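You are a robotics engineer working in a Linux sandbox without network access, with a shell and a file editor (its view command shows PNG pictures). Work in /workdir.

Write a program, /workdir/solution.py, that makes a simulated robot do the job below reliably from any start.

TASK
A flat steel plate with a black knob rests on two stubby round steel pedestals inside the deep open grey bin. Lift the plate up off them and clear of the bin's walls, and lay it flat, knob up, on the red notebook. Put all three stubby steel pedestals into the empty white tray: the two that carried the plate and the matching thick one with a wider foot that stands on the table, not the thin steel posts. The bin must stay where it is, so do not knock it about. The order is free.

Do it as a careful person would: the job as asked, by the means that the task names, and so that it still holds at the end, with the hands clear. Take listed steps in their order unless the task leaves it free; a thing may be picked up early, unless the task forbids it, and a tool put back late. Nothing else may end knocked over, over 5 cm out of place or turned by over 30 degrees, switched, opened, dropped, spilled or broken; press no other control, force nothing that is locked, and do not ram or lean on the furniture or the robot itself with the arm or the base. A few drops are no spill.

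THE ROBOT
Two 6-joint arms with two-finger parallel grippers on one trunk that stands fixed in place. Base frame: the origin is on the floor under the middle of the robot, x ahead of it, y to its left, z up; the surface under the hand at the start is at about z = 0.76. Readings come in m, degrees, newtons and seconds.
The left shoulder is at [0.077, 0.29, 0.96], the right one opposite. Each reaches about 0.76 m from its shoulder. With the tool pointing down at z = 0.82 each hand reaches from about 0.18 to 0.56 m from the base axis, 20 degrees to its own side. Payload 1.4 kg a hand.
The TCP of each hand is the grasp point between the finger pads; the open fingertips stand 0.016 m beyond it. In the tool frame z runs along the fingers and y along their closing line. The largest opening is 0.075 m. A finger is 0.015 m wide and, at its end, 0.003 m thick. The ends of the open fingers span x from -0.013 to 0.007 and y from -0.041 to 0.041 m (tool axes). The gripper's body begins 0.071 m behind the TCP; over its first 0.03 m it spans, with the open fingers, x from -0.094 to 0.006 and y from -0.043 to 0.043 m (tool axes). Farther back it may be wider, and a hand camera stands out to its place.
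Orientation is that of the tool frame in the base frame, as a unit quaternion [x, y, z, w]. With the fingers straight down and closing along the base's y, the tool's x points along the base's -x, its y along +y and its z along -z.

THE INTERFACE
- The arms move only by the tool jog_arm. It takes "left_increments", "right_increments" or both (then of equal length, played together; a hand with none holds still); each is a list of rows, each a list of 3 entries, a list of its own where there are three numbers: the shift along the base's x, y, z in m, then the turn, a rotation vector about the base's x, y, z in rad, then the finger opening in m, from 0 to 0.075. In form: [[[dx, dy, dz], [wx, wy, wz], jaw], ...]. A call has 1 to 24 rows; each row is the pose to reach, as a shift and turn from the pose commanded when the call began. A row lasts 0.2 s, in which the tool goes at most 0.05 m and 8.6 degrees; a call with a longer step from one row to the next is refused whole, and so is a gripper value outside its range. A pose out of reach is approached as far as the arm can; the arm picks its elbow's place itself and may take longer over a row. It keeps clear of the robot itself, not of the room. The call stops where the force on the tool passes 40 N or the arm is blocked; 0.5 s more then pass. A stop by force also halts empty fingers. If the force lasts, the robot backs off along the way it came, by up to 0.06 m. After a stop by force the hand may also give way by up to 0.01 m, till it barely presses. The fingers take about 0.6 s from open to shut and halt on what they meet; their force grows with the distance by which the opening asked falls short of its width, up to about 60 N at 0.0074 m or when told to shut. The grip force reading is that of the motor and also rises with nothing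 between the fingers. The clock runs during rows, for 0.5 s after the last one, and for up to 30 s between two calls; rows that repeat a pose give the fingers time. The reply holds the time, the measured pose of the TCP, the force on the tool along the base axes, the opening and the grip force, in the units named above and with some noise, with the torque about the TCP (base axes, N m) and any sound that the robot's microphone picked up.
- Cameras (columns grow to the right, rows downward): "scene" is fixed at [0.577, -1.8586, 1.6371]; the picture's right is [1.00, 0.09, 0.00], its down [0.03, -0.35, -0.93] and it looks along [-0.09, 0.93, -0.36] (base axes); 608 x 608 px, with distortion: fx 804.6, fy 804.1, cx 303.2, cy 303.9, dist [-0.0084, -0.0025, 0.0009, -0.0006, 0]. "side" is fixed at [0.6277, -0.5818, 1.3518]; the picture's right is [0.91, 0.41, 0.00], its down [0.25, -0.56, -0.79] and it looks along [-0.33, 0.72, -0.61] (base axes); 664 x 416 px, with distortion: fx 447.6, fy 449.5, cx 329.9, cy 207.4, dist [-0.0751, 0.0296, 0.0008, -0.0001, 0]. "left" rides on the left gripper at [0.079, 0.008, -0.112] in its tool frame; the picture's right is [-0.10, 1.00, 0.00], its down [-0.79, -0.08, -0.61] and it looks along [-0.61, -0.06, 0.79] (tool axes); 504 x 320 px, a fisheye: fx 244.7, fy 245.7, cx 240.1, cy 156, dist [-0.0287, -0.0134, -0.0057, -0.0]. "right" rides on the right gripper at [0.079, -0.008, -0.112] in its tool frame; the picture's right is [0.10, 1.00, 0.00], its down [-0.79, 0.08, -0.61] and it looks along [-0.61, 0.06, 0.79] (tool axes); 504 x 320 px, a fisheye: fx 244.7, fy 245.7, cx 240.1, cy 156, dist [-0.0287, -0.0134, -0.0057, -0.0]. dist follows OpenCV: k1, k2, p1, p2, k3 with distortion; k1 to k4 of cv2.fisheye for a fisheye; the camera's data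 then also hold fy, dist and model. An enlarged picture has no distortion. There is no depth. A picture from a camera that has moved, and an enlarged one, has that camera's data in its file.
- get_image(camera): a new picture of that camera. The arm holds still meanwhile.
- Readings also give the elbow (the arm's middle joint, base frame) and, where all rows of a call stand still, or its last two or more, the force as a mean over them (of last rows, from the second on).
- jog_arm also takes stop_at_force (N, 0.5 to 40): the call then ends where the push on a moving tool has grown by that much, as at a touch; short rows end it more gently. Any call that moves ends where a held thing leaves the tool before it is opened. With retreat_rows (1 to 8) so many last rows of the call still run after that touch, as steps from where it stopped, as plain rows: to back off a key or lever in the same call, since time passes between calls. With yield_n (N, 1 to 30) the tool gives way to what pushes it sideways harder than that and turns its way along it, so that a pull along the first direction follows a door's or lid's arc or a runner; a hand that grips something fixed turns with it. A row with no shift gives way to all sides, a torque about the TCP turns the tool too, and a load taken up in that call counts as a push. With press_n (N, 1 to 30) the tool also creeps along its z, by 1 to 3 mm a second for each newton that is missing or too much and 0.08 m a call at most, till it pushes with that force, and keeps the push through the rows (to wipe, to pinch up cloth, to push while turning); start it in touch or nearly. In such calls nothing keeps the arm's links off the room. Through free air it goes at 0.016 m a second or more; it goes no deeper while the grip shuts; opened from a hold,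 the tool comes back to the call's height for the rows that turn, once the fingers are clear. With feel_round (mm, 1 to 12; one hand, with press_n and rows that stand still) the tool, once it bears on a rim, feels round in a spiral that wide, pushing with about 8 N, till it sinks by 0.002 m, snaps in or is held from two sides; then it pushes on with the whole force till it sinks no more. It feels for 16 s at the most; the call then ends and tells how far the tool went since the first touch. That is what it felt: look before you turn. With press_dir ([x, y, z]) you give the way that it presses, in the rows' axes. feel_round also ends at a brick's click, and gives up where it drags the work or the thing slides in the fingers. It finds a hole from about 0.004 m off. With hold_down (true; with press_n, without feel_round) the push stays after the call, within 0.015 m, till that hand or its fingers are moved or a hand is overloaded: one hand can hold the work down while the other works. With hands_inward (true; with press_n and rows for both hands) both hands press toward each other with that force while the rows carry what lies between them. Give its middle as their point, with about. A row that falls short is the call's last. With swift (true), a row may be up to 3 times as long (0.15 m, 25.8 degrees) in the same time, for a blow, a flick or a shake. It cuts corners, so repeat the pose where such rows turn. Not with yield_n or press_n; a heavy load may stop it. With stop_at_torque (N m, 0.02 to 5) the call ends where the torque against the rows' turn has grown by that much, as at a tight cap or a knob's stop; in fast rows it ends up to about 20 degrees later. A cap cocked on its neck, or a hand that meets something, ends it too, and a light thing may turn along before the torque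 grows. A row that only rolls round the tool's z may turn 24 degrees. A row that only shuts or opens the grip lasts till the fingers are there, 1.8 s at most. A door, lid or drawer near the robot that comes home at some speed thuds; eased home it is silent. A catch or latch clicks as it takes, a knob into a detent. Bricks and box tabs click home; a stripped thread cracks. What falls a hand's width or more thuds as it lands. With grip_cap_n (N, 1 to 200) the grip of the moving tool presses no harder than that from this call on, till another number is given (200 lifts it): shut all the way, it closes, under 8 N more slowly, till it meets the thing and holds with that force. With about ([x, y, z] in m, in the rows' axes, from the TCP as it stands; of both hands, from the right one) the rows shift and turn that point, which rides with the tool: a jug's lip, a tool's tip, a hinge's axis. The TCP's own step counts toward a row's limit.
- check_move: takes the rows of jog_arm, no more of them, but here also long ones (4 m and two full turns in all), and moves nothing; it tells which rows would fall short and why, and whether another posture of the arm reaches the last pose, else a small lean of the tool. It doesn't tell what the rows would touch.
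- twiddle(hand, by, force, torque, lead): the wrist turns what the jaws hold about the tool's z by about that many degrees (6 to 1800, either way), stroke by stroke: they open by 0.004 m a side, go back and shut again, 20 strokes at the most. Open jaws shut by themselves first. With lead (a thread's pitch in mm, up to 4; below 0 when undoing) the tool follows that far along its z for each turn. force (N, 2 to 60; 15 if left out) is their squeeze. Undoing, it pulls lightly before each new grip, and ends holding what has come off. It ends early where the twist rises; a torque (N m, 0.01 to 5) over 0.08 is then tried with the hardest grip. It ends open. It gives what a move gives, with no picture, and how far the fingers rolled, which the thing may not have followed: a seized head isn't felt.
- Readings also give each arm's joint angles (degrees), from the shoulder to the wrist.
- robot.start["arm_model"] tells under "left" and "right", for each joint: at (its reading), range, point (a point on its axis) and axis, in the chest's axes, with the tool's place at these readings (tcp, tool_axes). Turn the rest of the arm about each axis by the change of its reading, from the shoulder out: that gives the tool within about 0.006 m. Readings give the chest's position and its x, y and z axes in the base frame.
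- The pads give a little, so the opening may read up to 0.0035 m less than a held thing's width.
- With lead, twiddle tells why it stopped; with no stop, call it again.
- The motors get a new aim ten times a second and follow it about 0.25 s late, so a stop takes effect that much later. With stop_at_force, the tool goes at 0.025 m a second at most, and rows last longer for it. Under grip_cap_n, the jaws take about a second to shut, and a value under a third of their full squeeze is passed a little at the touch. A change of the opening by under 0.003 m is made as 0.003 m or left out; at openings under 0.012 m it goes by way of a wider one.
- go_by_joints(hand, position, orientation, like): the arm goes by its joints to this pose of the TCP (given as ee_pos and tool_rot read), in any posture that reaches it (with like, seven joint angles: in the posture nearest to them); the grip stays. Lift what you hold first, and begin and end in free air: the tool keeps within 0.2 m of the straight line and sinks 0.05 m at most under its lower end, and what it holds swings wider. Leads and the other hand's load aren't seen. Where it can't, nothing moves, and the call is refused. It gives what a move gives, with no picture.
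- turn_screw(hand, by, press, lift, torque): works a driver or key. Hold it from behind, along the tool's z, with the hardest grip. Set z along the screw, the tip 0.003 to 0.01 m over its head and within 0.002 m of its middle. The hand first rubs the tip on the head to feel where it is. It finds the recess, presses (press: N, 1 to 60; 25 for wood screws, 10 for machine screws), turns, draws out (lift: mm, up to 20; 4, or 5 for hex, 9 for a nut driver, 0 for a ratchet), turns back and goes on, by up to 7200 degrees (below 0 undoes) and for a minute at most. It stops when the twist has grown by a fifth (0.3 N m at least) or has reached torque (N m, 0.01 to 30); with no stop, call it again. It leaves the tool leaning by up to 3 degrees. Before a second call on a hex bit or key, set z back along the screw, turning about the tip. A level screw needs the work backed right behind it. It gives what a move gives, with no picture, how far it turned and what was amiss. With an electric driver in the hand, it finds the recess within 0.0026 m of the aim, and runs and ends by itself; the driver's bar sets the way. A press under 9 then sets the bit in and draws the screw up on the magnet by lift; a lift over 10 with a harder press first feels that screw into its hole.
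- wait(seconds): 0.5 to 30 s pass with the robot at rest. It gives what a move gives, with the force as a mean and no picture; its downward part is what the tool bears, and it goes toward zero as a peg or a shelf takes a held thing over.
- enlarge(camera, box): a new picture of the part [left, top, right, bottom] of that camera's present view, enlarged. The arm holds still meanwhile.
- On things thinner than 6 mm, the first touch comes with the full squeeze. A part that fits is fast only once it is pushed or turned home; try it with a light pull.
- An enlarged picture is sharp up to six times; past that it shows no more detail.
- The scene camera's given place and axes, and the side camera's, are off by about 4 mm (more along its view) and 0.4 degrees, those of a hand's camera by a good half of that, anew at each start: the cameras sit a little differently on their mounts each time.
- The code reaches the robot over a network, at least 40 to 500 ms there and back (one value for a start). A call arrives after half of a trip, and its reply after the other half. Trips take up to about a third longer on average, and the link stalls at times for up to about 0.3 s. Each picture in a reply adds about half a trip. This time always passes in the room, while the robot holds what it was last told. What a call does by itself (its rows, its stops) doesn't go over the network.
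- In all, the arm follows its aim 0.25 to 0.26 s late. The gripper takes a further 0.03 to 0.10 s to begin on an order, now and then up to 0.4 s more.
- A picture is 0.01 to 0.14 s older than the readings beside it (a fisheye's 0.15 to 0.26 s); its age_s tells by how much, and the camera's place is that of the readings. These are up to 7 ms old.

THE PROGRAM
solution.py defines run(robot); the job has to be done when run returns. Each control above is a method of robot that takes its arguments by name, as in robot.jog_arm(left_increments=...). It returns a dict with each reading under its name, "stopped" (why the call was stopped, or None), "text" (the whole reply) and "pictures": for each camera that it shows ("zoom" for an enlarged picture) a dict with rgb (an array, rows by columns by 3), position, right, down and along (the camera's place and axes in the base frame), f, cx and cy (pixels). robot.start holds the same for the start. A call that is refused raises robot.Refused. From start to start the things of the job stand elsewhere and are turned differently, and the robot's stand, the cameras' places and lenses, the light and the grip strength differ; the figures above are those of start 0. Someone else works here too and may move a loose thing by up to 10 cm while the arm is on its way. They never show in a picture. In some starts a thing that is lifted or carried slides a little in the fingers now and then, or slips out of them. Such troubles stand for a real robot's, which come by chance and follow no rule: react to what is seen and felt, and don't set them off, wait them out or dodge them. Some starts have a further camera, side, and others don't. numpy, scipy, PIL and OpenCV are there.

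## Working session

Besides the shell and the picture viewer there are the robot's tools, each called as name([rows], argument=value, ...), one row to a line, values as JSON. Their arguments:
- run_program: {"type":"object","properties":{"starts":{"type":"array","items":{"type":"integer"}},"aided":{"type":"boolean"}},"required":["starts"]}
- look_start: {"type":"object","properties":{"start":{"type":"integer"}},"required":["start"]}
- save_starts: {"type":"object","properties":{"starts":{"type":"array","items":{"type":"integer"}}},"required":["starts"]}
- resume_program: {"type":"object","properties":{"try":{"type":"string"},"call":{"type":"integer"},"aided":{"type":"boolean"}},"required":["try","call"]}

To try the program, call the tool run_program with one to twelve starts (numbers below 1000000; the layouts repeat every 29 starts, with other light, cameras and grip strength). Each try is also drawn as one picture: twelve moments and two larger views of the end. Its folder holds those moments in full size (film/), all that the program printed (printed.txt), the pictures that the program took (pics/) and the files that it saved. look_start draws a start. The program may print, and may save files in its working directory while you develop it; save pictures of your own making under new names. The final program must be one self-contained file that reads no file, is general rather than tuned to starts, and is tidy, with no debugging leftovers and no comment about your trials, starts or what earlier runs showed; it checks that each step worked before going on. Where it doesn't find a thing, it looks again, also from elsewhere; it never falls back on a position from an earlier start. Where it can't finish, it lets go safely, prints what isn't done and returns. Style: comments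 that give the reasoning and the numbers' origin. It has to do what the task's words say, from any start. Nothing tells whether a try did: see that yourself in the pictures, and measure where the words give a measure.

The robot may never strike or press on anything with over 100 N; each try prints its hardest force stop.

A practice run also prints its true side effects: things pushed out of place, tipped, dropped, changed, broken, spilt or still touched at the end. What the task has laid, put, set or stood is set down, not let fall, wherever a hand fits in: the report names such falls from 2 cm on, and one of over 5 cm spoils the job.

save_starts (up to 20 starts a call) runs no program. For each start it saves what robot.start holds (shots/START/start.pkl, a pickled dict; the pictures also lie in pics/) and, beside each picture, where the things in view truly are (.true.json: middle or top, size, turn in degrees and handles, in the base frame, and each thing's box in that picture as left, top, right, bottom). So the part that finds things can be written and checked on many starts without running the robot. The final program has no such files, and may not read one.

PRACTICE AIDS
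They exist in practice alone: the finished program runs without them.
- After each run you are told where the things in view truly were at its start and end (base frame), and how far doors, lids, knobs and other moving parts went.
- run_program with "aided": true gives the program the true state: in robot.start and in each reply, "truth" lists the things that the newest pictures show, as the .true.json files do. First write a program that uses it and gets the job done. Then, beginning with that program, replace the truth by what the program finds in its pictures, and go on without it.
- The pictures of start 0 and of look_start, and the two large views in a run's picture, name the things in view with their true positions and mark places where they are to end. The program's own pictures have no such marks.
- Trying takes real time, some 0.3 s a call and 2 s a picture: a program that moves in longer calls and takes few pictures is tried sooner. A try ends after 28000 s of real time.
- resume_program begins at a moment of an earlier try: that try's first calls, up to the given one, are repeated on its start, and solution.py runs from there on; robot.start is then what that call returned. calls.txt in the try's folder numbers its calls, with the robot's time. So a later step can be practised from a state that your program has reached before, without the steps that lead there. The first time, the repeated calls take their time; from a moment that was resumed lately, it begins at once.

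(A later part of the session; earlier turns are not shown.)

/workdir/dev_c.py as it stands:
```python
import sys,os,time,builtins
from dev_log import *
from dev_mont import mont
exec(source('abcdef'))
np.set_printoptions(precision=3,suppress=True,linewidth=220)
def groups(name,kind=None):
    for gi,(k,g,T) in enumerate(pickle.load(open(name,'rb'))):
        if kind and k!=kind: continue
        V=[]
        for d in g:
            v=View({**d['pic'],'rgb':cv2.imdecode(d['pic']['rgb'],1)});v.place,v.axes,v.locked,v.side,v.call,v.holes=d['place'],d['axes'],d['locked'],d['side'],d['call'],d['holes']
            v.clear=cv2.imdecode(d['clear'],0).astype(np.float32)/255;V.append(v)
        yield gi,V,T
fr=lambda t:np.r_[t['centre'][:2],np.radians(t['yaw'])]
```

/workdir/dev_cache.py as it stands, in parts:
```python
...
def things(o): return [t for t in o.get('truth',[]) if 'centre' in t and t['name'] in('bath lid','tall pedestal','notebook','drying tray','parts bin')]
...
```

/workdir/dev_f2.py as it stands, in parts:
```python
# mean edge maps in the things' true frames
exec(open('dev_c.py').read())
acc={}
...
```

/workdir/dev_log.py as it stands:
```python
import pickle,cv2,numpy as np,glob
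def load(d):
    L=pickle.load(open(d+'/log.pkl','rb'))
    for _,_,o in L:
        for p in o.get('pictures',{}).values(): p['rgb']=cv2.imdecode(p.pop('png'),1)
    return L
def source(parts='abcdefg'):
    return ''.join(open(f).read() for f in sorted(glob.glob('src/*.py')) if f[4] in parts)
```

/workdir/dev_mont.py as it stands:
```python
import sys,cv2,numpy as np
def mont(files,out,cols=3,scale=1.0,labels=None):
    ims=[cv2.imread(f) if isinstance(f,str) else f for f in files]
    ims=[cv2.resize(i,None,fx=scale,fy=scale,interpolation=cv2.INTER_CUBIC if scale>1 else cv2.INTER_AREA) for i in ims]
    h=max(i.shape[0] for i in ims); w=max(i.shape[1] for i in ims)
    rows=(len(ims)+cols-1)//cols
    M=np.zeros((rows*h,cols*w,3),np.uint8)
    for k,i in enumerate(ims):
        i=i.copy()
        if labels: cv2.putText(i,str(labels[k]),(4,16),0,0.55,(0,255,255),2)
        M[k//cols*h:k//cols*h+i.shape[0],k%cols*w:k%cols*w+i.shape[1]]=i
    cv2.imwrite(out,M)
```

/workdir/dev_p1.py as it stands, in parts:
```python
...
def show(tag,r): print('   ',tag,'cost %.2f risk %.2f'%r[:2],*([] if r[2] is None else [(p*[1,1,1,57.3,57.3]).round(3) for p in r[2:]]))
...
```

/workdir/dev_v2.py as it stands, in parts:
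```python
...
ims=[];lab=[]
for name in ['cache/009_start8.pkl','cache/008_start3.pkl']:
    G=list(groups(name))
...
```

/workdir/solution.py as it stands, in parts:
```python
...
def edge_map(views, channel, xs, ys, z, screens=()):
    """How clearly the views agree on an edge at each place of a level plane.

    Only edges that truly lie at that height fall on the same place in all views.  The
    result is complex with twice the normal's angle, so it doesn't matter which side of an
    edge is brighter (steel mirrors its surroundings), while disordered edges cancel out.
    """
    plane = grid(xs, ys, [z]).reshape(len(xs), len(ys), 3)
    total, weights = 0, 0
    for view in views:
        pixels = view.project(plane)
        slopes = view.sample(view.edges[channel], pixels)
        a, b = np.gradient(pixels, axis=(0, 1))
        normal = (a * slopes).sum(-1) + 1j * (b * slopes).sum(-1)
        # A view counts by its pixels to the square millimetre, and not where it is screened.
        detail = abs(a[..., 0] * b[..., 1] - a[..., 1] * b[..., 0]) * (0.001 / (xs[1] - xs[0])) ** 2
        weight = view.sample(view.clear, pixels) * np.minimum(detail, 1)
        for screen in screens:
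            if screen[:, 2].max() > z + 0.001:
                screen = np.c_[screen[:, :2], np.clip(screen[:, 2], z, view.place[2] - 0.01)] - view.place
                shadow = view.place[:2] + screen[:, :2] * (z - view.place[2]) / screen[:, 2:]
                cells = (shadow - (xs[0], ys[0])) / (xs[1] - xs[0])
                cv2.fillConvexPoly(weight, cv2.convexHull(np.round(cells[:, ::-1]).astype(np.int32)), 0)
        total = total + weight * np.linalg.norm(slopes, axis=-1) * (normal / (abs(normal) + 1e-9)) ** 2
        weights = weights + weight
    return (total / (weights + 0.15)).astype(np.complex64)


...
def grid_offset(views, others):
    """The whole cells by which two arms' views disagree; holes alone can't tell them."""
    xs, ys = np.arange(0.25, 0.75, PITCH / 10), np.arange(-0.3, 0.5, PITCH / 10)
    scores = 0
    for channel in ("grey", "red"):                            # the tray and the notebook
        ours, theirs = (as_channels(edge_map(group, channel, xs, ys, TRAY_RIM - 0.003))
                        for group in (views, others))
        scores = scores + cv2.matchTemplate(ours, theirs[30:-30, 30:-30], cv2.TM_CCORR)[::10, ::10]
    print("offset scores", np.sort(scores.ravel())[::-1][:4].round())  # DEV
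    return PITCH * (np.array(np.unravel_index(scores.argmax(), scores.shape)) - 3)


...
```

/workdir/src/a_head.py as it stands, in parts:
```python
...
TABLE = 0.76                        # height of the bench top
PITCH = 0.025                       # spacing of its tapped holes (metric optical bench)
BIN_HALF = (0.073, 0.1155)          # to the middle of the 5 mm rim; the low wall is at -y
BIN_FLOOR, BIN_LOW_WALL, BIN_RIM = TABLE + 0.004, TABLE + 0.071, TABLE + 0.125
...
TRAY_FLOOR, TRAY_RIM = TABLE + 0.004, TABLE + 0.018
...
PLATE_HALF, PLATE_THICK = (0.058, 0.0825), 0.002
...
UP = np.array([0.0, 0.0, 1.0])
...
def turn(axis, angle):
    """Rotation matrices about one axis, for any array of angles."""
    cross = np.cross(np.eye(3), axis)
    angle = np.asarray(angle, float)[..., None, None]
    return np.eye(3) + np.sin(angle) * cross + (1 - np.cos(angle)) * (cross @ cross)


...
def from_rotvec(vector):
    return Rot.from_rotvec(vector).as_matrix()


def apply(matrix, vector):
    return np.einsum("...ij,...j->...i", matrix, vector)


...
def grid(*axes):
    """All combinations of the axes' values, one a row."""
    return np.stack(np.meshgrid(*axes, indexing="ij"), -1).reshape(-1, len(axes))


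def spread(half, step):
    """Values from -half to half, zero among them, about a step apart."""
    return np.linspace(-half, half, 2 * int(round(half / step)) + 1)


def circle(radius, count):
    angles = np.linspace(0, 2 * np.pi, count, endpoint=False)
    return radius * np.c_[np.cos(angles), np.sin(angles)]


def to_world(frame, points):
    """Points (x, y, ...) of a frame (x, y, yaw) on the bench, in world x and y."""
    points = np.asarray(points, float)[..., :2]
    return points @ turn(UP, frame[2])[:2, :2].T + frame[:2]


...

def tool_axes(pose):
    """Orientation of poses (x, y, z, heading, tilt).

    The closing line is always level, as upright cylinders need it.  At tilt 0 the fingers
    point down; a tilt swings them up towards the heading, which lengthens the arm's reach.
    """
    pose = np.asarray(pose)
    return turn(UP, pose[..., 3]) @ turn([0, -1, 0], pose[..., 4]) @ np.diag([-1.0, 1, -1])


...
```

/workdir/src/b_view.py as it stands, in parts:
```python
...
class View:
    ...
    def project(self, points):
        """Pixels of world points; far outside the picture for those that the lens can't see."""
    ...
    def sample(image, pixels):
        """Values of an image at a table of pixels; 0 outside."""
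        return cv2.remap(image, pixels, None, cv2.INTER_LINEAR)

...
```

View /workdir/v/a.png

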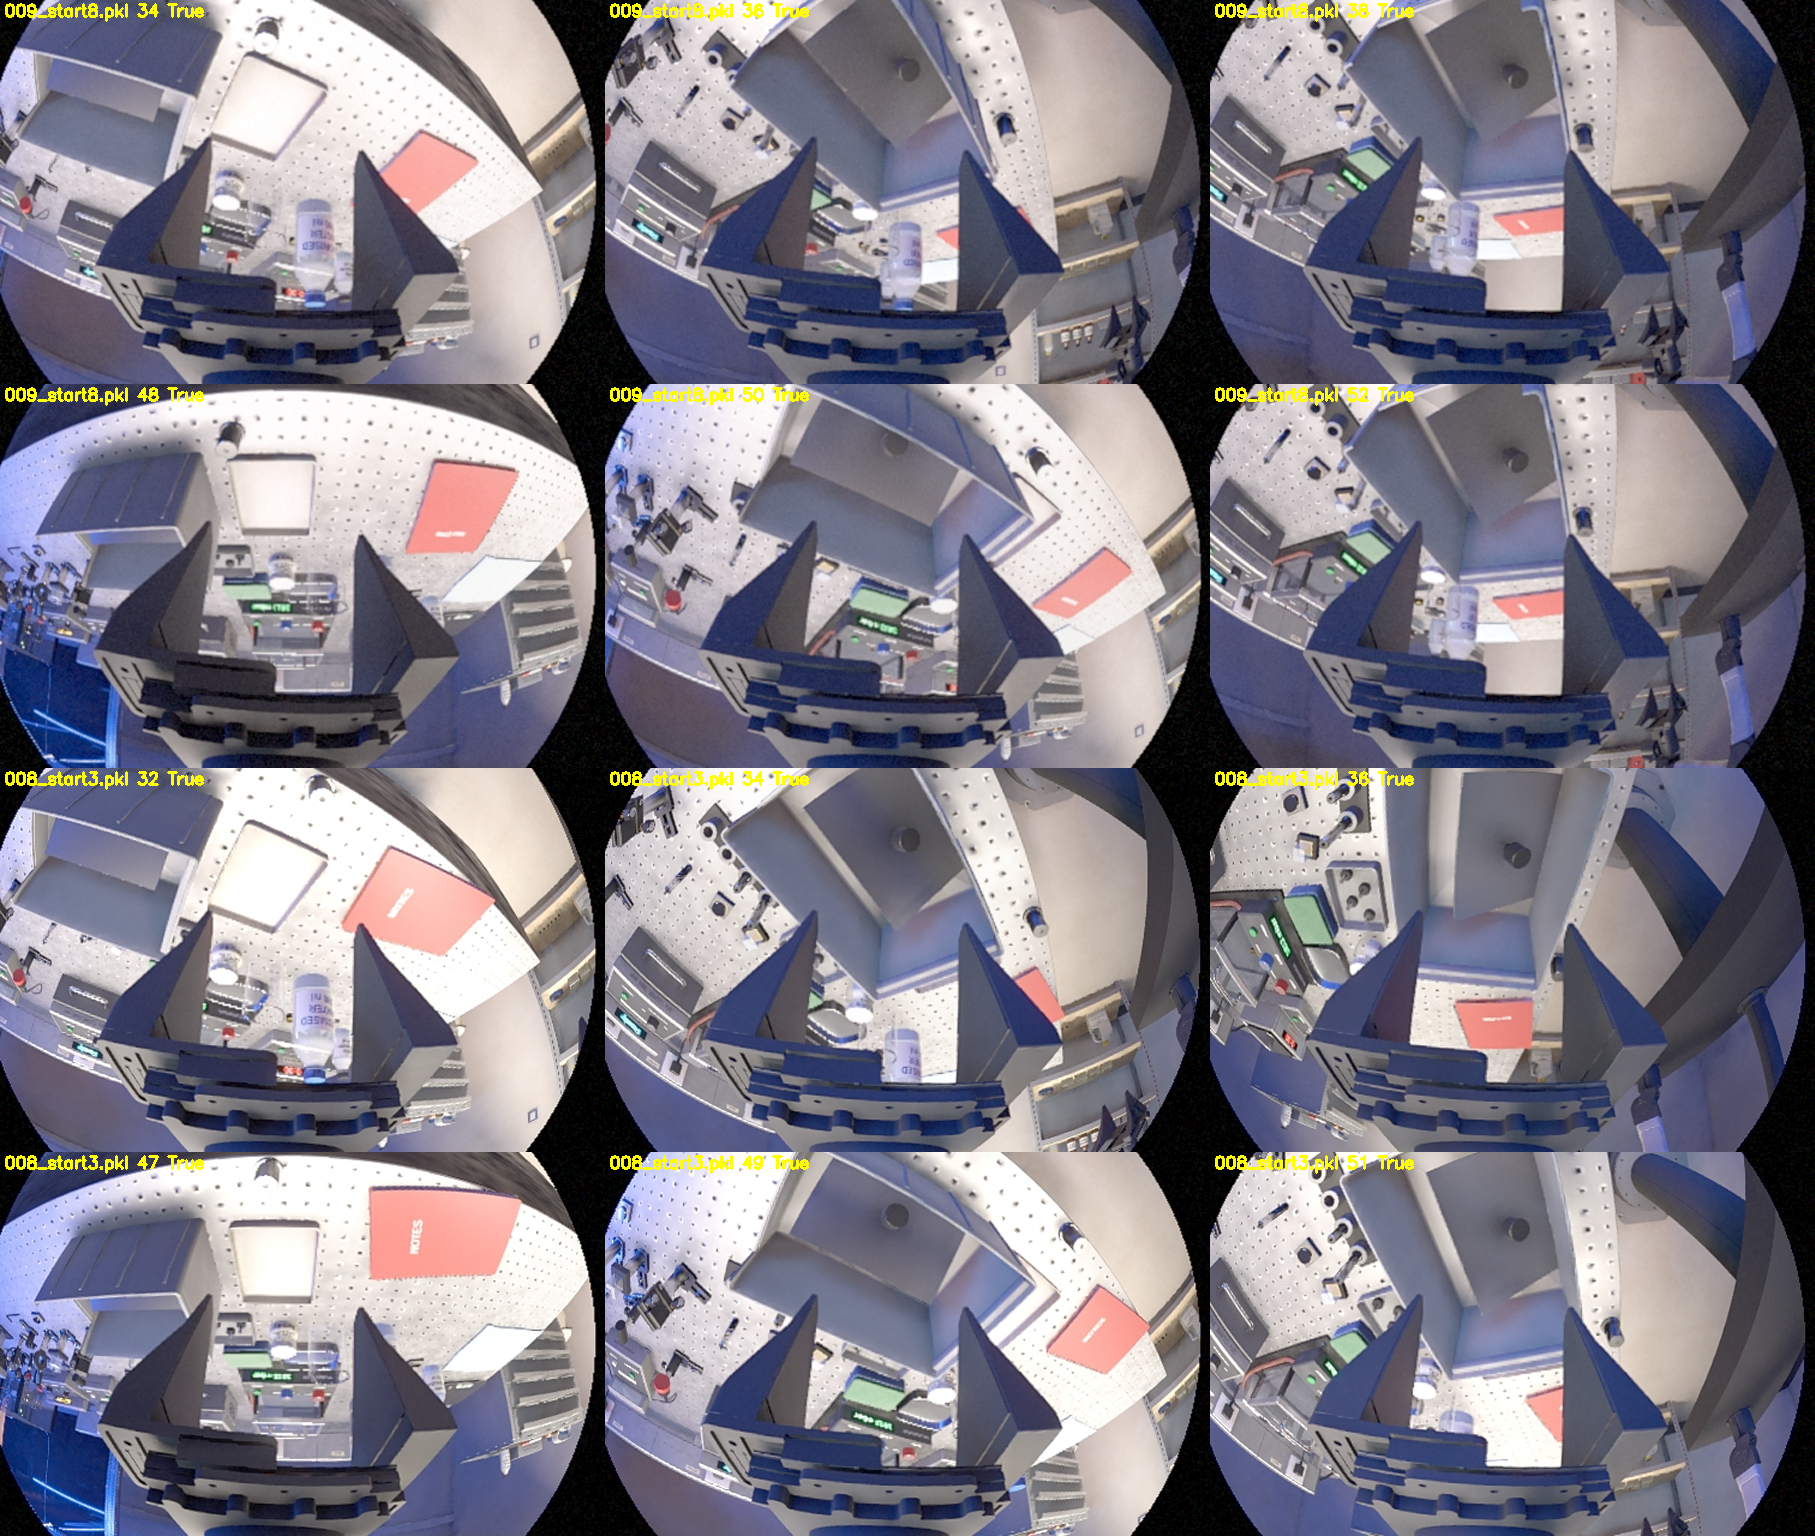

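```bash
cd /workdir; cp -r src src_old1; python3 - <<'E'
import re
s=open('src/a_head.py').read()
old=s[s.index('def to_world'):s.index('def tool_axes')]
new='''def frame_axes(frame):
    """Orientation of frames (x, y, z, yaw, lean about x, lean about y) of things."""
    frame = np.asarray(frame)
    lean = np.concatenate([frame[..., 4:], 0 * frame[..., :1]], -1)
    return from_rotvec(lean) @ turn(UP, frame[..., 3])


def to_world(frame, points):
    return np.asarray(points) @ frame_axes(frame).swapaxes(-1, -2) + frame[..., None, :3]


def to_frame(frame, points):
    return (np.asarray(points)[..., :3] - frame[:3]) @ frame_axes(frame)


'''
s=s.replace(old,new)
open('src/a_head.py','w').write(s)
E
cat > src/d_find.py <<'E'


# ------------------------------------------------------------------- finding things
# A shape is a table of points on a thing's edges, in its own frame: place, direction, and
# whether the point belongs to a round outline, which is the same from whichever side it is seen.
def line(start, end, step, round_=False):
    length = np.linalg.norm(np.subtract(end, start))
    points = np.linspace(start, end, 2 + int(length / step))
    return np.c_[points, np.tile(np.r_[np.subtract(end, start) / length, round_], (len(points), 1))]


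def box(half, z, step=0.005):
    """The four sides of a level rectangle, the one at -y first."""
    corners = [(x * half[0], y * half[1], z) for x, y in ((-1, -1), (1, -1), (1, 1), (-1, 1), (-1, -1))]
    return [line(a, b, step) for a, b in zip(corners, corners[1:])]


def arc(radius, z, count, half=np.pi):
    """A level circle, or that part of it which faces the viewer."""
    angles = half * (2 * np.arange(count) + 1 - count) / count
    x, y, one = np.cos(angles), np.sin(angles), np.ones(count)
    return np.c_[radius * x, radius * y, z * one, -y, x, 0 * one, one]


def flanks(radius, low, high):
    return [line((0, y, low), (0, y, high), 0.003, True) for y in (-radius, radius)]


def behind_walls(bin_, eye, points):
    """Whether a wall of the bin stands between the eye and each point."""
    eye = to_frame(bin_, eye)
    rays = to_frame(bin_, points) - eye + 1e-9
    hidden = False
    for k, side, top in ((0, -1, BIN_RIM), (0, 1, BIN_RIM), (1, 1, BIN_RIM), (1, -1, BIN_LOW_WALL)):
        share = (side * BIN_HALF[k] - eye[k]) / rays[..., k]
        hidden = hidden | ((0 < share) & (share < 1) & (eye[2] + share * rays[..., 2] < top - bin_[2])
                           & (abs(eye[1 - k] + share * rays[..., 1 - k]) < BIN_HALF[1 - k]))
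    return hidden


class Finder:
    """Finds shapes in views that have their true poses, minding what the bin hides."""

    def __init__(self, views, bin_=None, channel="grey"):
        self.views, self.bin, self.channel = views, bin_, channel

    def sight(self, view, points):
        """Pixels of points, and how much the view counts there: by its detail, if they show."""
        pixels = view.project(points)
        detail = 1e-6 * view.focal.prod() / ((points - view.place) ** 2).sum(-1)   # pixels a mm2
        weight = view.sample(view.clear, pixels) * np.minimum(detail, 1)
        if self.bin is not None:
            weight[behind_walls(self.bin, view.place, points)] = 0
        return pixels, weight

    def edge_map(self, xs, ys, z):
        """How clearly the views agree on an edge at each place of a level plane.

        Only edges that truly lie at that height fall on the same place in all views.  The
        channels are cosine and sine of twice the edge's angle, so it doesn't matter which
        side is brighter (steel mirrors its surroundings), and disordered edges cancel out.
        """
        plane = grid(xs, ys, [z]).reshape(len(xs), len(ys), 3)
        total, weights = 0, 0
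        for view in self.views:
            pixels, weight = self.sight(view, plane)
            slopes = view.sample(view.edges[self.channel], pixels)
            a, b = np.gradient(pixels, axis=(0, 1))
            along = (b * slopes).sum(-1) - 1j * (a * slopes).sum(-1)
            total = total + weight * np.linalg.norm(slopes, axis=-1) * (along / (abs(along) + 1e-9)) ** 2
            weights = weights + weight
        return (np.dstack([total.real, total.imag]) / (weights + 0.15)[..., None]).astype(np.float32)

    def scan(self, shape, middle, half, yaws, count=1):
        """The best few frames of a shape's level edges, on a 2 mm raster round a middle."""
        res, shape = 0.002, shape[shape[:, 5] == 0]
        size = int(np.hypot(*shape[:, :2].T).max() / res) + 2
        xs, ys = (c + res * np.arange(-int(h / res) - size, int(h / res) + size + 1) for c, h in zip(middle, half))
        scores = np.zeros((len(yaws), len(xs) - 2 * size, len(ys) - 2 * size), np.float32)
        for z in np.unique(shape[:, 2]):
            edges, layer = self.edge_map(xs, ys, middle[2] + z), shape[shape[:, 2] == z]
            for yaw, score in zip(yaws, scores):
                cells = np.round(layer[:, :3] @ turn(UP, yaw)[:2].T / res).astype(int) + size
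                angles = 2 * (np.arctan2(layer[:, 4], layer[:, 3]) + yaw)
                stencil = np.zeros((2 * size + 1, 2 * size + 1, 2), np.float32)
                np.add.at(stencil, tuple(cells.T), np.c_[np.cos(angles), np.sin(angles)])
                score += cv2.matchTemplate(edges, stencil, cv2.TM_CCORR)
        frames = grid(xs[size:-size], ys[size:-size], [middle[2]], [0], [0], [0])
        frames[:, 3] = yaws[scores.argmax(0)].ravel()
        return peaks(frames, scores.max(0).ravel(), count)

    def score(self, shape, frames):
        """How well the pictures' edges follow a shape in each frame: 0 by chance, 1 at best."""
        axes = frame_axes(frames)
        total, weights = 0, 0
        for view in self.views:
            eye = apply(axes.swapaxes(1, 2), view.place - frames[:, :3])
            facing = axes @ turn(UP, np.arctan2(eye[:, 1], eye[:, 0]))
            points, along = (np.where(shape[:, 6:] > 0, part @ facing.swapaxes(1, 2), part @ axes.swapaxes(1, 2))
                             for part in (shape[:, :3], shape[:, 3:6]))
            points += frames[:, None, :3]
            pixels, weight = self.sight(view, points)
            u, v = np.moveaxis(view.project(points + 0.001 * along) - pixels, -1, 0)
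            a, b = np.moveaxis(view.sample(view.edges[self.channel], pixels), -1, 0)
            fit = ((a * v - b * u) ** 2 - (a * u + b * v) ** 2) / (np.hypot(a, b) * (u * u + v * v) + 1e-9)
            total, weights = total + (weight * fit).mean(1), weights + weight.mean(1)
        return total / (weights + 0.15)

    def fit(self, shape, frames, freedom):
        """The best (score, frame) near some frames: vary the best ones by less and less."""
        dice = np.random.default_rng(0)
        for scale in np.geomspace(1, 0.12, 3 + np.count_nonzero(freedom)):
            best = frames[np.argsort(-self.score(shape, frames))[:12]]
            frames = np.r_[best, np.resize(best, (150, 6)) + scale * dice.normal(0, freedom, (150, 6))]
        scores = self.score(shape, frames)
        return scores.max(), frames[scores.argmax()]

    def dark_spots(self, middle, half, count):
        """Places in space where all views show something black of the knob's size."""
        res, places, scores = 0.003, [], []
        xs, ys = (c + spread(h, res) for c, h in zip(middle, half))
        ring = cv2.circle(np.zeros((17, 17), np.uint8), (8, 8), 7, 1)
        for z in TABLE + np.arange(0.02, 0.16, 0.005):
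            plane = grid(xs, ys, [z]).reshape(len(xs), len(ys), 3)
            total, weights = 0, 0
            for view in self.views:
                pixels, weight = self.sight(view, plane)
                grey = view.sample(view.grey, pixels)
                around = cv2.filter2D(grey, -1, ring / ring.sum())
                total = total + weight * np.tanh((around - cv2.dilate(grey, np.ones((5, 5)))) / 0.2)
                weights = weights + weight
            places.append(plane.reshape(-1, 3))
            scores.append((total / (weights + 0.5)).ravel())
        return peaks(np.concatenate(places), np.concatenate(scores), count)


def peaks(places, scores, count):
    """The best few places, at least 2 cm apart."""
    found = []
    for _ in range(count):
        found.append(places[scores.argmax()])
        scores = np.where(np.linalg.norm(places[:, :3] - found[-1][:3], axis=1) < 0.02, -np.inf, scores)
    return np.array(found)


def grid_offset(views, others):
    """The whole cells by which two arms' views disagree; holes alone can't tell them."""
    xs, ys = np.arange(0.25, 0.75, PITCH / 10), np.arange(-0.3, 0.5, PITCH / 10)
    scores = 0
    for channel in ("grey", "red"):                            # the tray and the notebook
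        ours, theirs = (Finder(group, None, channel).edge_map(xs, ys, TRAY_RIM - 0.003)
                        for group in (views, others))
        scores = scores + cv2.matchTemplate(ours, theirs[30:-30, 30:-30], cv2.TM_CCORR)[::10, ::10]
    print("offset scores", np.sort(scores.ravel())[::-1][:4].round())  # DEV
    return PITCH * (np.array(np.unravel_index(scores.argmax(), scores.shape)) - 3)
E
python3 - <<'E'
s=open('dev_c.py').read()
s=s.replace("exec(source('abcdef'))","exec(open('src/a_head.py').read()+open('src/b_view.py').read()+open('src/c_arm.py').read()+open('src/d_find.py').read())")
s=s.replace("fr=lambda t:np.r_[t['centre'][:2],np.radians(t['yaw'])]","fr=lambda t,z=.76:np.r_[t['centre'][:2],z,np.radians(t['yaw']),0,0]\nimport glob\nNAMES=sorted(glob.glob('cache/*.pkl'))")
open('dev_c.py','w').write(s)
E
cat > dev_g1.py <<'E'
exec(open('dev_c.py').read())
# mean evidence of pedestal model parts at the true places
data=[]
for n in NAMES:
    for gi,V,T in groups(n,'survey'):
        V=[v for v in V if v.locked]
        for p in T['peds']:
            if p['tilt']<3 and len(data)<200:
                f=fr(p,p['centre'][2]-.019)
                F=Finder(V,fr(T['parts bin']))
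                row=[]
                for z in (.036,.037,.038,.039):
                    row.append([F.score(arc(r,z,24),f[None])[0] for r in (.011,.0115,.012,.0125,.013)])
                row.append([F.score(np.concatenate(flanks(r,.008,.036)),f[None])[0] for r in (.0115,.012,.0125,.013,.0135)])
                for z in (0,.002,.005):
                    row.append([F.score(arc(r,z,12,1.5),f[None])[0] for r in (.0125,.015,.0155,.016,.0165)])
                row.append([F.score(arc(r,.038,12),f[None])[0] for r in (.002,.0025,.003,.0035,.004)])
                data.append(row)
data=np.array(data);print(data.shape);print(data.mean(0))
E
time python3 dev_g1.py
```

```text
(128, 9, 5)
[[0.408 0.426 0.417 0.384 0.335]
 [0.437 0.458 0.448 0.41  0.351]
 [0.444 0.462 0.45  0.408 0.345]
 [0.422 0.436 0.422 0.381 0.321]
 [0.345 0.368 0.361 0.32  0.261]
 [0.163 0.438 0.434 0.407 0.364]
 [0.047 0.401 0.429 0.436 0.42 ]
 [0.178 0.234 0.297 0.338 0.364]
 [0.301 0.348 0.353 0.322 0.269]]
real	0m16.423s
user	0m16.420s
sys	0m0.098s
```

```bash
cd /workdir; cat > dev_g2.py <<'E'
exec(open('dev_c.py').read())
PED=np.concatenate([arc(.0117,.038,28),arc(.0028,.038,8),*flanks(.012,.008,.036),arc(.0155,.001,16,1.5)])
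for n in NAMES:
    for gi,V,T in groups(n,'survey'):
        V=[v for v in V if v.locked]
        if not T['peds']: continue
        B=fr(T['parts bin']);F=Finder(V,B);t0=time.time()
        C=F.scan(PED,np.array([.46,.07,.763]),(.2,.38),np.zeros(1),10)
        t1=time.time();tr=[];fa=[]
        for k,c in enumerate(C):
            s,f=F.fit(PED,c[None],[.0015,.0015,0,0,0,0])
            d=[f[:2]-p['centre'][:2] for p in T['peds']];j=np.argmin(np.linalg.norm(d,axis=1))
            if np.linalg.norm(d[j])<.008: tr.append(f'#{k} {s:.2f} {(1e3*d[j]).round().astype(int)}')
            elif 'bath lid' in T and np.linalg.norm(f[:2]-T['bath lid']['centre'][:2])<.04: pass
            else: fa.append((round(float(s),2),f[:2].round(3)))
        print(n[6:-4],gi,len(T['peds']),tr,max(fa,key=lambda a:a[0]),f'{t1-t0:.1f} {time.time()-t1:.1f}',flush=True)
E
timeout 550 python3 dev_g2.py
```

```text
008_start3 0 1 ['#0 0.35 [-1  0]'] (0.2, array([ 0.649, -0.214])) 0.3 1.0
008_start3 2 1 ['#0 0.33 [0 0]'] (0.27, array([ 0.646, -0.288])) 0.2 0.7
008_start3 3 1 ['#0 0.32 [-1  1]'] (0.28, array([ 0.647, -0.251])) 0.2 0.7
008_start3 4 1 ['#0 0.32 [0 0]'] (0.26, array([ 0.646, -0.287])) 0.2 0.7
008_start3 5 1 ['#0 0.35 [0 1]'] (0.25, array([ 0.647, -0.176])) 0.2 0.7
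008_start3 6 1 ['#0 0.31 [0 0]'] (0.26, array([ 0.646, -0.288])) 0.2 0.7
008_start3 7 1 ['#0 0.33 [-1  0]'] (0.27, array([ 0.647, -0.251])) 0.2 0.7
008_start3 8 1 ['#0 0.32 [0 0]'] (0.27, array([ 0.646, -0.288])) 0.2 0.7
008_start3 9 1 ['#1 0.32 [-1  0]'] (0.27, array([ 0.647, -0.251])) 0.2 0.7
008_start3 10 1 ['#0 0.31 [0 0]'] (0.25, array([ 0.646, -0.288])) 0.2 0.7
008_start3 12 1 ['#0 0.34 [-1  1]'] (0.27, array([ 0.646, -0.251])) 0.2 0.7
009_start0 0 1 ['#0 0.38 [-1  1]'] (0.21, array([ 0.647, -0.216])) 0.3 0.9
009_start0 2 3 ['#0 0.41 [0 0]', '#1 0.46 [0 0]', '#2 0.38 [-1  1]'] (0.26, array([ 0.647, -0.255])) 0.2 0.7
009_start0 4 3 ['#1 0.38 [0 0]', '#2 0.42 [0 0]', '#3 0.38 [-1  0]'] (0.26, array([ 0.646, -0.255])) 0.2 0.7
009_start0 6 3 ['#0 0.46 [ 2 -1]', '#1 0.46 [0 0]', '#3 0.39 [-1  1]'] (0.25, array([ 0.646, -0.255])) 0.2 0.7
009_start0 8 3 ['#0 0.43 [1 0]', '#2 0.39 [1 0]', '#3 0.38 [-1  1]'] (0.27, array([ 0.647, -0.255])) 0.2 0.7
009_start0 10 3 ['#1 0.34 [ 2 -1]', '#2 0.36 [1 0]', '#3 0.28 [1 0]'] (0.26, array([ 0.646, -0.255])) 0.2 0.7
009_start0 11 3 ['#0 0.37 [ 1 -1]', '#1 0.39 [1 0]', '#3 0.30 [1 0]'] (0.22, array([ 0.645, -0.291])) 0.2 0.7
009_start0 12 3 ['#0 0.43 [1 0]', '#2 0.34 [1 0]', '#8 0.25 [1 0]'] (0.24, array([ 0.644, -0.289])) 0.2 0.7
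009_start1 0 1 ['#0 0.37 [0 1]'] (0.16, array([ 0.588, -0.27 ])) 0.3 1.0
009_start1 2 3 ['#0 0.47 [0 0]', '#1 0.46 [0 1]', '#2 0.40 [0 1]'] (0.25, array([ 0.598, -0.25 ])) 0.2 0.8
009_start1 4 3 ['#0 0.45 [0 0]', '#1 0.43 [0 1]', '#2 0.38 [0 0]'] (0.21, array([ 0.598, -0.214])) 0.2 0.7
009_start1 6 3 ['#0 0.46 [1 0]', '#1 0.40 [0 1]', '#2 0.36 [1 0]'] (0.2, array([ 0.572, -0.293])) 0.2 0.8
009_start1 8 3 ['#0 0.44 [0 0]', '#1 0.41 [1 0]', '#2 0.36 [-1  1]'] (0.24, array([ 0.597, -0.251])) 0.2 0.7
009_start1 10 3 ['#0 0.42 [ 0 -1]', '#1 0.32 [ 0 -1]', '#2 0.40 [1 0]'] (0.23, array([ 0.597, -0.251])) 0.2 0.7
009_start4 0 1 ['#0 0.41 [-1  1]'] (0.24, array([ 0.647, -0.215])) 0.3 0.9
009_start4 2 3 ['#0 0.45 [0 1]', '#1 0.38 [0 0]', '#4 0.34 [-1  1]'] (0.26, array([ 0.647, -0.253])) 0.2 0.7
009_start4 4 3 ['#0 0.40 [0 1]', '#1 0.46 [0 0]', '#3 0.37 [-1  1]'] (0.27, array([ 0.649, -0.254])) 0.2 0.7
009_start4 6 3 ['#0 0.46 [0 0]', '#1 0.40 [0 1]', '#3 0.36 [-1  1]'] (0.27, array([ 0.648, -0.254])) 0.2 0.7
009_start4 8 3 ['#0 0.49 [0 1]', '#1 0.46 [0 0]', '#3 0.38 [-1  1]'] (0.26, array([ 0.648, -0.253])) 0.2 0.7
009_start4 10 3 ['#0 0.50 [0 1]', '#1 0.47 [1 0]', '#4 0.39 [0 1]'] (0.3, array([ 0.648, -0.254])) 0.2 0.7
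009_start4 12 3 ['#0 0.43 [ 1 -1]', '#1 0.47 [0 1]', '#2 0.36 [-1  1]'] (0.25, array([ 0.647, -0.252])) 0.2 0.7
009_start5 0 1 ['#0 0.34 [-1  1]'] (0.14, array([ 0.484, -0.086])) 0.2 0.9
009_start5 2 3 ['#0 0.39 [0 0]', '#1 0.39 [0 1]', '#2 0.37 [-1  1]'] (0.16, array([0.335, 0.386])) 0.2 0.7
009_start5 4 3 ['#0 0.41 [0 0]', '#1 0.43 [0 1]', '#2 0.36 [-1  1]'] (0.16, array([ 0.342, -0.237])) 0.2 0.7
009_start5 6 3 ['#0 0.38 [1 1]', '#1 0.40 [0 1]', '#3 0.35 [-1  1]'] (0.18, array([ 0.332, -0.222])) 0.2 0.7
009_start5 8 3 ['#0 0.41 [1 0]', '#1 0.40 [1 2]', '#2 0.36 [-1  1]'] (0.2, array([ 0.345, -0.23 ])) 0.2 0.7
009_start5 10 3 ['#0 0.41 [1 0]', '#1 0.37 [1 1]', '#2 0.36 [ 1 -1]'] (0.14, array([ 0.471, -0.19 ])) 0.2 0.7
009_start5 11 3 ['#0 0.42 [0 0]', '#1 0.37 [1 1]', '#2 0.32 [ 1 -1]'] (0.15, array([0.386, 0.257])) 0.2 0.7
009_start6 0 1 ['#0 0.39 [0 0]'] (0.22, array([ 0.647, -0.177])) 0.2 0.9
009_start6 2 3 ['#0 0.39 [0 0]', '#1 0.35 [0 0]', '#2 0.43 [0 1]'] (0.27, array([ 0.648, -0.252])) 0.2 0.7
009_start6 4 3 ['#0 0.47 [0 0]', '#1 0.37 [-1  1]', '#3 0.32 [0 0]'] (0.24, array([ 0.645, -0.287])) 0.2 0.7
009_start6 6 3 ['#0 0.45 [0 0]', '#1 0.44 [0 1]', '#2 0.38 [0 0]'] (0.28, array([ 0.647, -0.254])) 0.2 0.7
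009_start6 8 3 ['#0 0.47 [0 0]', '#1 0.40 [0 0]', '#2 0.40 [0 0]'] (0.28, array([ 0.648, -0.253])) 0.2 0.7
009_start6 10 3 ['#0 0.39 [ 0 -1]', '#1 0.41 [0 0]', '#2 0.29 [ 1 -1]'] (0.27, array([ 0.648, -0.253])) 0.2 0.7
009_start6 11 3 ['#0 0.34 [ 0 -1]', '#1 0.41 [0 0]', '#2 0.33 [ 1 -1]'] (0.25, array([ 0.647, -0.252])) 0.2 0.7
009_start7 0 1 ['#1 0.38 [-1  1]'] (0.21, array([ 0.451, -0.172])) 0.2 0.9
009_start7 2 3 ['#0 0.44 [0 1]', '#1 0.44 [0 0]', '#2 0.40 [-1  1]'] (0.28, array([ 0.648, -0.251])) 0.2 0.7
009_start7 4 3 ['#0 0.44 [0 1]', '#1 0.46 [0 1]', '#3 0.39 [-1  1]'] (0.24, array([ 0.648, -0.214])) 0.2 0.6
009_start7 6 3 ['#0 0.46 [1 0]', '#1 0.43 [0 0]', '#3 0.39 [-1  1]'] (0.28, array([ 0.648, -0.251])) 0.2 0.6
009_start7 8 3 ['#0 0.44 [1 0]', '#2 0.43 [0 0]', '#3 0.41 [-1  1]'] (0.27, array([ 0.647, -0.251])) 0.2 0.6
009_start7 10 3 ['#0 0.44 [0 1]', '#1 0.40 [0 0]', '#3 0.30 [1 0]'] (0.29, array([ 0.648, -0.252])) 0.2 0.6
009_start7 11 3 ['#0 0.42 [ 0 -1]', '#1 0.44 [0 1]', '#2 0.38 [0 0]'] (0.27, array([ 0.647, -0.251])) 0.2 0.6
009_start8 0 1 ['#0 0.36 [-1  1]'] (0.11, array([ 0.461, -0.305])) 0.2 0.9
009_start8 2 1 ['#0 0.35 [-1  1]'] (0.26, array([ 0.485, -0.262])) 0.2 0.6
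009_start8 3 1 ['#0 0.36 [-1  1]'] (0.19, array([ 0.489, -0.14 ])) 0.2 0.6
```

```bash
cd /workdir; cat > dev_g3.py <<'E'
exec(open('dev_c.py').read())
cat=np.concatenate
# mean evidence of single lines at the true places
D={}
def add(k,v): D.setdefault(k,[]).append(v)
offs=np.arange(-4,4.1,1)*1e-3
for n in NAMES:
    for gi,V,T in groups(n,'survey'):
        if gi>4: break
        V=[v for v in V if v.locked];B=fr(T['parts bin']);F=Finder(V,B);F0=Finder(V);R=Finder(V,B,'red')
        def prof(F,f,half,zs,side): return [[F.score(box(np.add(half,o),z)[side],f[None])[0] for o in offs] for z in zs]
        for s in range(4):
            add(('bin',s),prof(F0,B,(.073,.1135),[.069,.071,.073] if s==0 else [.121,.123,.125],s))
            if gi!=2: add(('tray',s),prof(F,fr(T['drying tray']),(.074,.054),[.014,.016,.018],s))
            if gi<3: add(('book',s),prof(R,fr(T['notebook']),(.074,.105),[.007,.010,.013],s))
            if 'bath lid' in T and T['bath lid']['tilt']<2:
                f=fr(T['bath lid'],T['bath lid']['centre'][2]-.014);f[3]+=np.pi/2
                add(('plate',s),prof(F,f,(.058,.0825),[0,.002,.004],s))
        if 'bath lid' in T and T['bath lid']['tilt']<2:
            add(('knob top',0),[[F.score(arc(.012+o/2,z,24),f[None])[0] for o in offs] for z in (.024,.026,.028)])
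            add(('knob flank',0),[[F.score(cat(flanks(.012+o,z,z+.007)),f[None])[0] for o in offs] for z in (.003,.011,.019)])
for k in sorted(D): print(k,len(D[k]));print(np.mean(D[k],0).round(2))
E
timeout 550 python3 dev_g3.py
```

```text
('bin', 0) 25
[[0.22 0.33 0.41 0.41 0.34 0.25 0.25 0.26 0.21]
 [0.31 0.38 0.41 0.38 0.29 0.19 0.18 0.2  0.14]
 [0.29 0.31 0.3  0.26 0.19 0.14 0.16 0.18 0.13]]
('bin', 1) 25
[[0.2  0.18 0.19 0.28 0.43 0.54 0.55 0.51 0.42]
 [0.21 0.26 0.4  0.56 0.64 0.55 0.43 0.34 0.24]
 [0.37 0.52 0.65 0.62 0.43 0.32 0.24 0.14 0.07]]
('bin', 2) 25
[[0.52 0.5  0.43 0.33 0.28 0.3  0.36 0.4  0.38]
 [0.44 0.42 0.35 0.27 0.24 0.27 0.42 0.56 0.58]
 [0.22 0.28 0.37 0.46 0.51 0.48 0.39 0.31 0.34]]
('bin', 3) 25
[[0.16 0.25 0.37 0.49 0.55 0.56 0.47 0.28 0.16]
 [0.14 0.18 0.25 0.37 0.48 0.58 0.64 0.5  0.26]
 [0.06 0.12 0.24 0.37 0.37 0.35 0.57 0.61 0.44]]
('book', 0) 16
[[0.12 0.19 0.29 0.39 0.44 0.44 0.39 0.31 0.24]
 [0.27 0.35 0.41 0.45 0.45 0.4  0.32 0.24 0.17]
 [0.4  0.46 0.45 0.37 0.28 0.21 0.17 0.14 0.12]]
('book', 1) 16
[[0.08 0.1  0.13 0.17 0.23 0.3  0.38 0.43 0.44]
 [0.07 0.1  0.17 0.26 0.36 0.46 0.52 0.52 0.45]
 [0.12 0.17 0.25 0.34 0.44 0.49 0.49 0.42 0.32]]
('book', 2) 16
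[[0.17 0.25 0.34 0.42 0.44 0.41 0.35 0.28 0.22]
 [0.27 0.36 0.45 0.49 0.47 0.4  0.32 0.24 0.17]
 [0.36 0.43 0.45 0.42 0.35 0.27 0.2  0.16 0.12]]
('book', 3) 16
[[0.41 0.43 0.41 0.34 0.27 0.2  0.15 0.11 0.08]
 [0.53 0.51 0.44 0.34 0.24 0.16 0.1  0.06 0.04]
 [0.49 0.44 0.36 0.28 0.21 0.15 0.1  0.06 0.04]]
('knob flank', 0) 20
[[ 0.15  0.33  0.49  0.52  0.43  0.3   0.17  0.09  0.06]
 [-0.02  0.17  0.5   0.69  0.63  0.44  0.24  0.09  0.02]
 [-0.06 -0.02  0.23  0.53  0.59  0.45  0.25  0.09  0.01]]
('knob top', 0) 20
[[0.21 0.24 0.27 0.3  0.33 0.34 0.33 0.32 0.29]
 [0.35 0.4  0.43 0.44 0.43 0.4  0.35 0.3  0.24]
 [0.42 0.47 0.49 0.49 0.46 0.4  0.33 0.25 0.18]]
('plate', 0) 20
[[0.1  0.2  0.34 0.45 0.47 0.37 0.24 0.2  0.19]
 [0.1  0.18 0.32 0.45 0.5  0.41 0.26 0.15 0.15]
 [0.11 0.17 0.28 0.4  0.46 0.4  0.27 0.17 0.13]]
('plate', 1) 20
[[0.11 0.18 0.28 0.39 0.48 0.49 0.43 0.31 0.2 ]
 [0.14 0.24 0.37 0.5  0.54 0.47 0.34 0.2  0.12]
 [0.21 0.32 0.44 0.51 0.49 0.36 0.21 0.12 0.1 ]]
('plate', 2) 20
[[0.12 0.17 0.27 0.39 0.49 0.54 0.5  0.4  0.27]
 [0.21 0.32 0.44 0.53 0.55 0.48 0.36 0.22 0.12]
 [0.35 0.45 0.52 0.52 0.44 0.3  0.16 0.08 0.05]]
('plate', 3) 20
[[0.05 0.13 0.25 0.41 0.5  0.47 0.36 0.26 0.19]
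 [0.05 0.14 0.27 0.42 0.52 0.48 0.34 0.21 0.15]
 [0.09 0.16 0.26 0.4  0.49 0.45 0.32 0.2  0.15]]
('tray', 0) 17
[[0.28 0.22 0.23 0.32 0.35 0.28 0.16 0.09 0.08]
 [0.28 0.27 0.32 0.33 0.27 0.18 0.15 0.14 0.13]
 [0.3  0.32 0.3  0.25 0.22 0.21 0.18 0.14 0.11]]
('tray', 1) 17
[[0.09 0.13 0.27 0.42 0.54 0.61 0.6  0.54 0.44]
 [0.25 0.39 0.52 0.62 0.64 0.59 0.49 0.37 0.24]
 [0.49 0.6  0.65 0.63 0.54 0.41 0.27 0.15 0.07]]
('tray', 2) 17
[[0.32 0.29 0.27 0.44 0.54 0.46 0.28 0.24 0.27]
 [0.26 0.23 0.28 0.43 0.53 0.49 0.33 0.21 0.21]
 [0.21 0.22 0.26 0.37 0.44 0.44 0.36 0.24 0.19]]
('tray', 3) 17
[[0.22 0.33 0.47 0.57 0.54 0.37 0.27 0.35 0.39]
 [0.12 0.2  0.34 0.48 0.55 0.49 0.37 0.33 0.36]
 [0.05 0.1  0.2  0.34 0.46 0.51 0.46 0.4  0.36]]
```

```bash
cd /workdir; cat > dev_g4.py <<'E'
exec(open('dev_c.py').read())
cat=np.concatenate
PLATE=cat([*box(PLATE_HALF,.002,.007),arc(.0115,.0275,24),*flanks(.0115,.006,.026)])
def tilted(F,middle,half):
    t0=time.time()
    spots=F.dark_spots(middle,half,3);t1=time.time()
    leans=grid(spread(.9,.1),spread(.9,.1));leans=leans[np.hypot(*leans.T)<.92]
    yaws=np.arange(0,np.pi,.1)
    out=[]
    for s in spots:
        fs=np.c_[np.zeros((len(leans)*len(yaws),3)),np.tile(yaws,len(leans)),np.repeat(leans,len(yaws),0)]
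        fs[:,:3]=s-frame_axes(fs)[:,:,2]*.02
        low=to_world(fs,PLATE[:,:3])[...,2].min(1)
        fs=fs[low>TABLE-.008]
        out.append(F.fit(PLATE,fs,[.002,.002,.002,.03,.03,.03])+(len(fs),))
    return spots,out,t1-t0,time.time()-t1
for n,gs in (('cache/009_start8.pkl',(0,2,3)),('cache/008_start3.pkl',(2,3,4,5,12)),('cache/009_start0.pkl',(2,4))):
    for gi,V,T in groups(n,'survey'):
        if gi not in gs: continue
        V=[v for v in V if v.locked];B=fr(T['parts bin']);F=Finder(V,B)
        spots,out,a,b=tilted(F,(.46,.0),(.13,.35))
        print(n,gi,T['bath lid']['centre'],T['bath lid']['yaw'],T['bath lid']['tilt'],f'{a:.1f} {b:.1f}')
        for s,(sc,f,k) in zip(spots,out): print('  ',s,round(float(sc),2),to_world(f,[[0,0,.014]]),np.degrees(f[3:]).round(1),k,flush=True)
E
timeout 550 python3 dev_g4.py
```

```text
cache/009_start8.pkl 0 [0.55, -0.205, 0.816] -90.0 0 0.7 5.0
   [ 0.33  -0.227  0.92 ] 0.15 [[ 0.324 -0.23   0.921]] [95.6  2.1 51.7] 8352
   [ 0.548 -0.206  0.815] 0.57 [[ 0.55  -0.205  0.816]] [179.9  -0.4  -0.1] 3550
   [ 0.333 -0.23   0.9  ] 0.14 [[ 0.329 -0.234  0.894]] [ 25.8 -12.2  47.3] 8352
cache/009_start8.pkl 2 [0.522, -0.208, 0.808] -90.0 34 0.5 4.4
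   [0.33  0.168 0.915] 0.18 [[0.324 0.169 0.913]] [163.5 -27.4   7.5] 8352
   [ 0.469 -0.096  0.92 ] 0.15 [[ 0.463 -0.093  0.916]] [149.1   2.3  40.1] 8352
   [ 0.484 -0.099  0.905] 0.15 [[ 0.483 -0.107  0.902]] [ 53.1 -35.9   0.4] 8352
cache/009_start8.pkl 3 [0.522, -0.208, 0.808] -90.0 34 0.5 3.6
   [0.59  0.156 0.91 ] 0.15 [[0.583 0.158 0.903]] [141.1   4.2  25.5] 8352
   [0.33  0.171 0.885] 0.17 [[0.326 0.172 0.879]] [159.9 -13.6  39.2] 8352
   [ 0.554 -0.278  0.81 ] 0.15 [[ 0.552 -0.275  0.805]] [ 8.9 14.2  9.9] 2774
cache/008_start3.pkl 2 [0.472, -0.154, 0.808] -90.0 34 0.5 2.1
   [0.33  0.347 0.8  ] 0.1 [[0.333 0.352 0.798]] [135.9  14.9  -3.6] 1410
   [0.33  0.224 0.825] 0.13 [[0.328 0.229 0.822]] [-2.5 -2.4 57.2] 5452
   [0.33  0.242 0.815] 0.14 [[0.327 0.241 0.811]] [12.9 -6.4 40.7] 3550
cache/008_start3.pkl 3 [0.472, -0.154, 0.808] -90.0 34 0.5 2.5
   [ 0.463 -0.153  0.815] 0.39 [[ 0.471 -0.153  0.81 ]] [179.7   4.5 -30.4] 3550
   [ 0.514 -0.227  0.815] 0.17 [[ 0.513 -0.223  0.808]] [ 2.8  5.  21.8] 3550
   [ 0.572 -0.254  0.83 ] 0.2 [[ 0.57  -0.251  0.82 ]] [156.3   2.6  55. ] 6412
cache/008_start3.pkl 4 [0.472, -0.154, 0.808] -90.0 34 0.5 1.6
   [0.33  0.35  0.795] 0.08 [[0.329 0.341 0.792]] [133.1 -17.  -12.1] 910
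   [0.33 0.23 0.82] 0.15 [[0.327 0.236 0.815]] [14.5 -3.6 40.5] 4488
   [0.33 0.32 0.81] 0.12 [[0.324 0.328 0.812]] [-2.8 -3.1 51.8] 2774
cache/008_start3.pkl 5 [0.472, -0.154, 0.808] -90.0 34 0.4 2.6
   [ 0.463 -0.153  0.815] 0.5 [[ 0.471 -0.153  0.808]] [ -0.6  -0.3 -35.6] 3550
   [ 0.569 -0.251  0.81 ] 0.14 [[ 0.568 -0.249  0.799]] [162.6  14.   49.2] 2774
   [ 0.496 -0.233  0.895] 0.16 [[ 0.489 -0.234  0.89 ]] [-2.2 -1.3 43.6] 8352
cache/008_start3.pkl 12 [0.5, -0.164, 0.807] -81.0 21 0.5 3.1
   [ 0.499 -0.162  0.81 ] 0.57 [[ 0.5   -0.164  0.806]] [  9.2 -21.2  -3.5] 2774
   [ 0.554 -0.248  0.825] 0.19 [[ 0.545 -0.251  0.815]] [44.2 -5.3 16.3] 5452
   [ 0.569 -0.054  0.875] 0.21 [[ 0.568 -0.052  0.868]] [54.3 -5.  49.2] 8352
cache/009_start0.pkl 2 [0.511, 0.052, 0.792] 180.0 0 0.5 3.2
   [ 0.33  -0.215  0.845] 0.11 [[ 0.333 -0.215  0.836]] [ -1.9  -0.3 -36.7] 8352
   [ 0.421 -0.12   0.875] 0.13 [[ 0.42  -0.125  0.87 ]] [  4.4 -45.5  -0.1] 8352
   [0.514 0.051 0.785] 0.39 [[0.512 0.052 0.779]] [90.  -0.  -6.8] 334
cache/009_start0.pkl 4 [0.455, 0.236, 0.787] 84.0 0 0.5 3.4
   [0.454 0.236 0.785] 0.52 [[0.455 0.236 0.786]] [173.9  -0.8   0.1] 334
   [ 0.33  -0.221  0.85 ] 0.12 [[ 0.333 -0.22   0.846]] [ 19.  -21.3 -33.7] 8352
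   [ 0.421 -0.123  0.875] 0.12 [[ 0.42  -0.125  0.87 ]] [  4.5 -45.   -1.3] 8352
```

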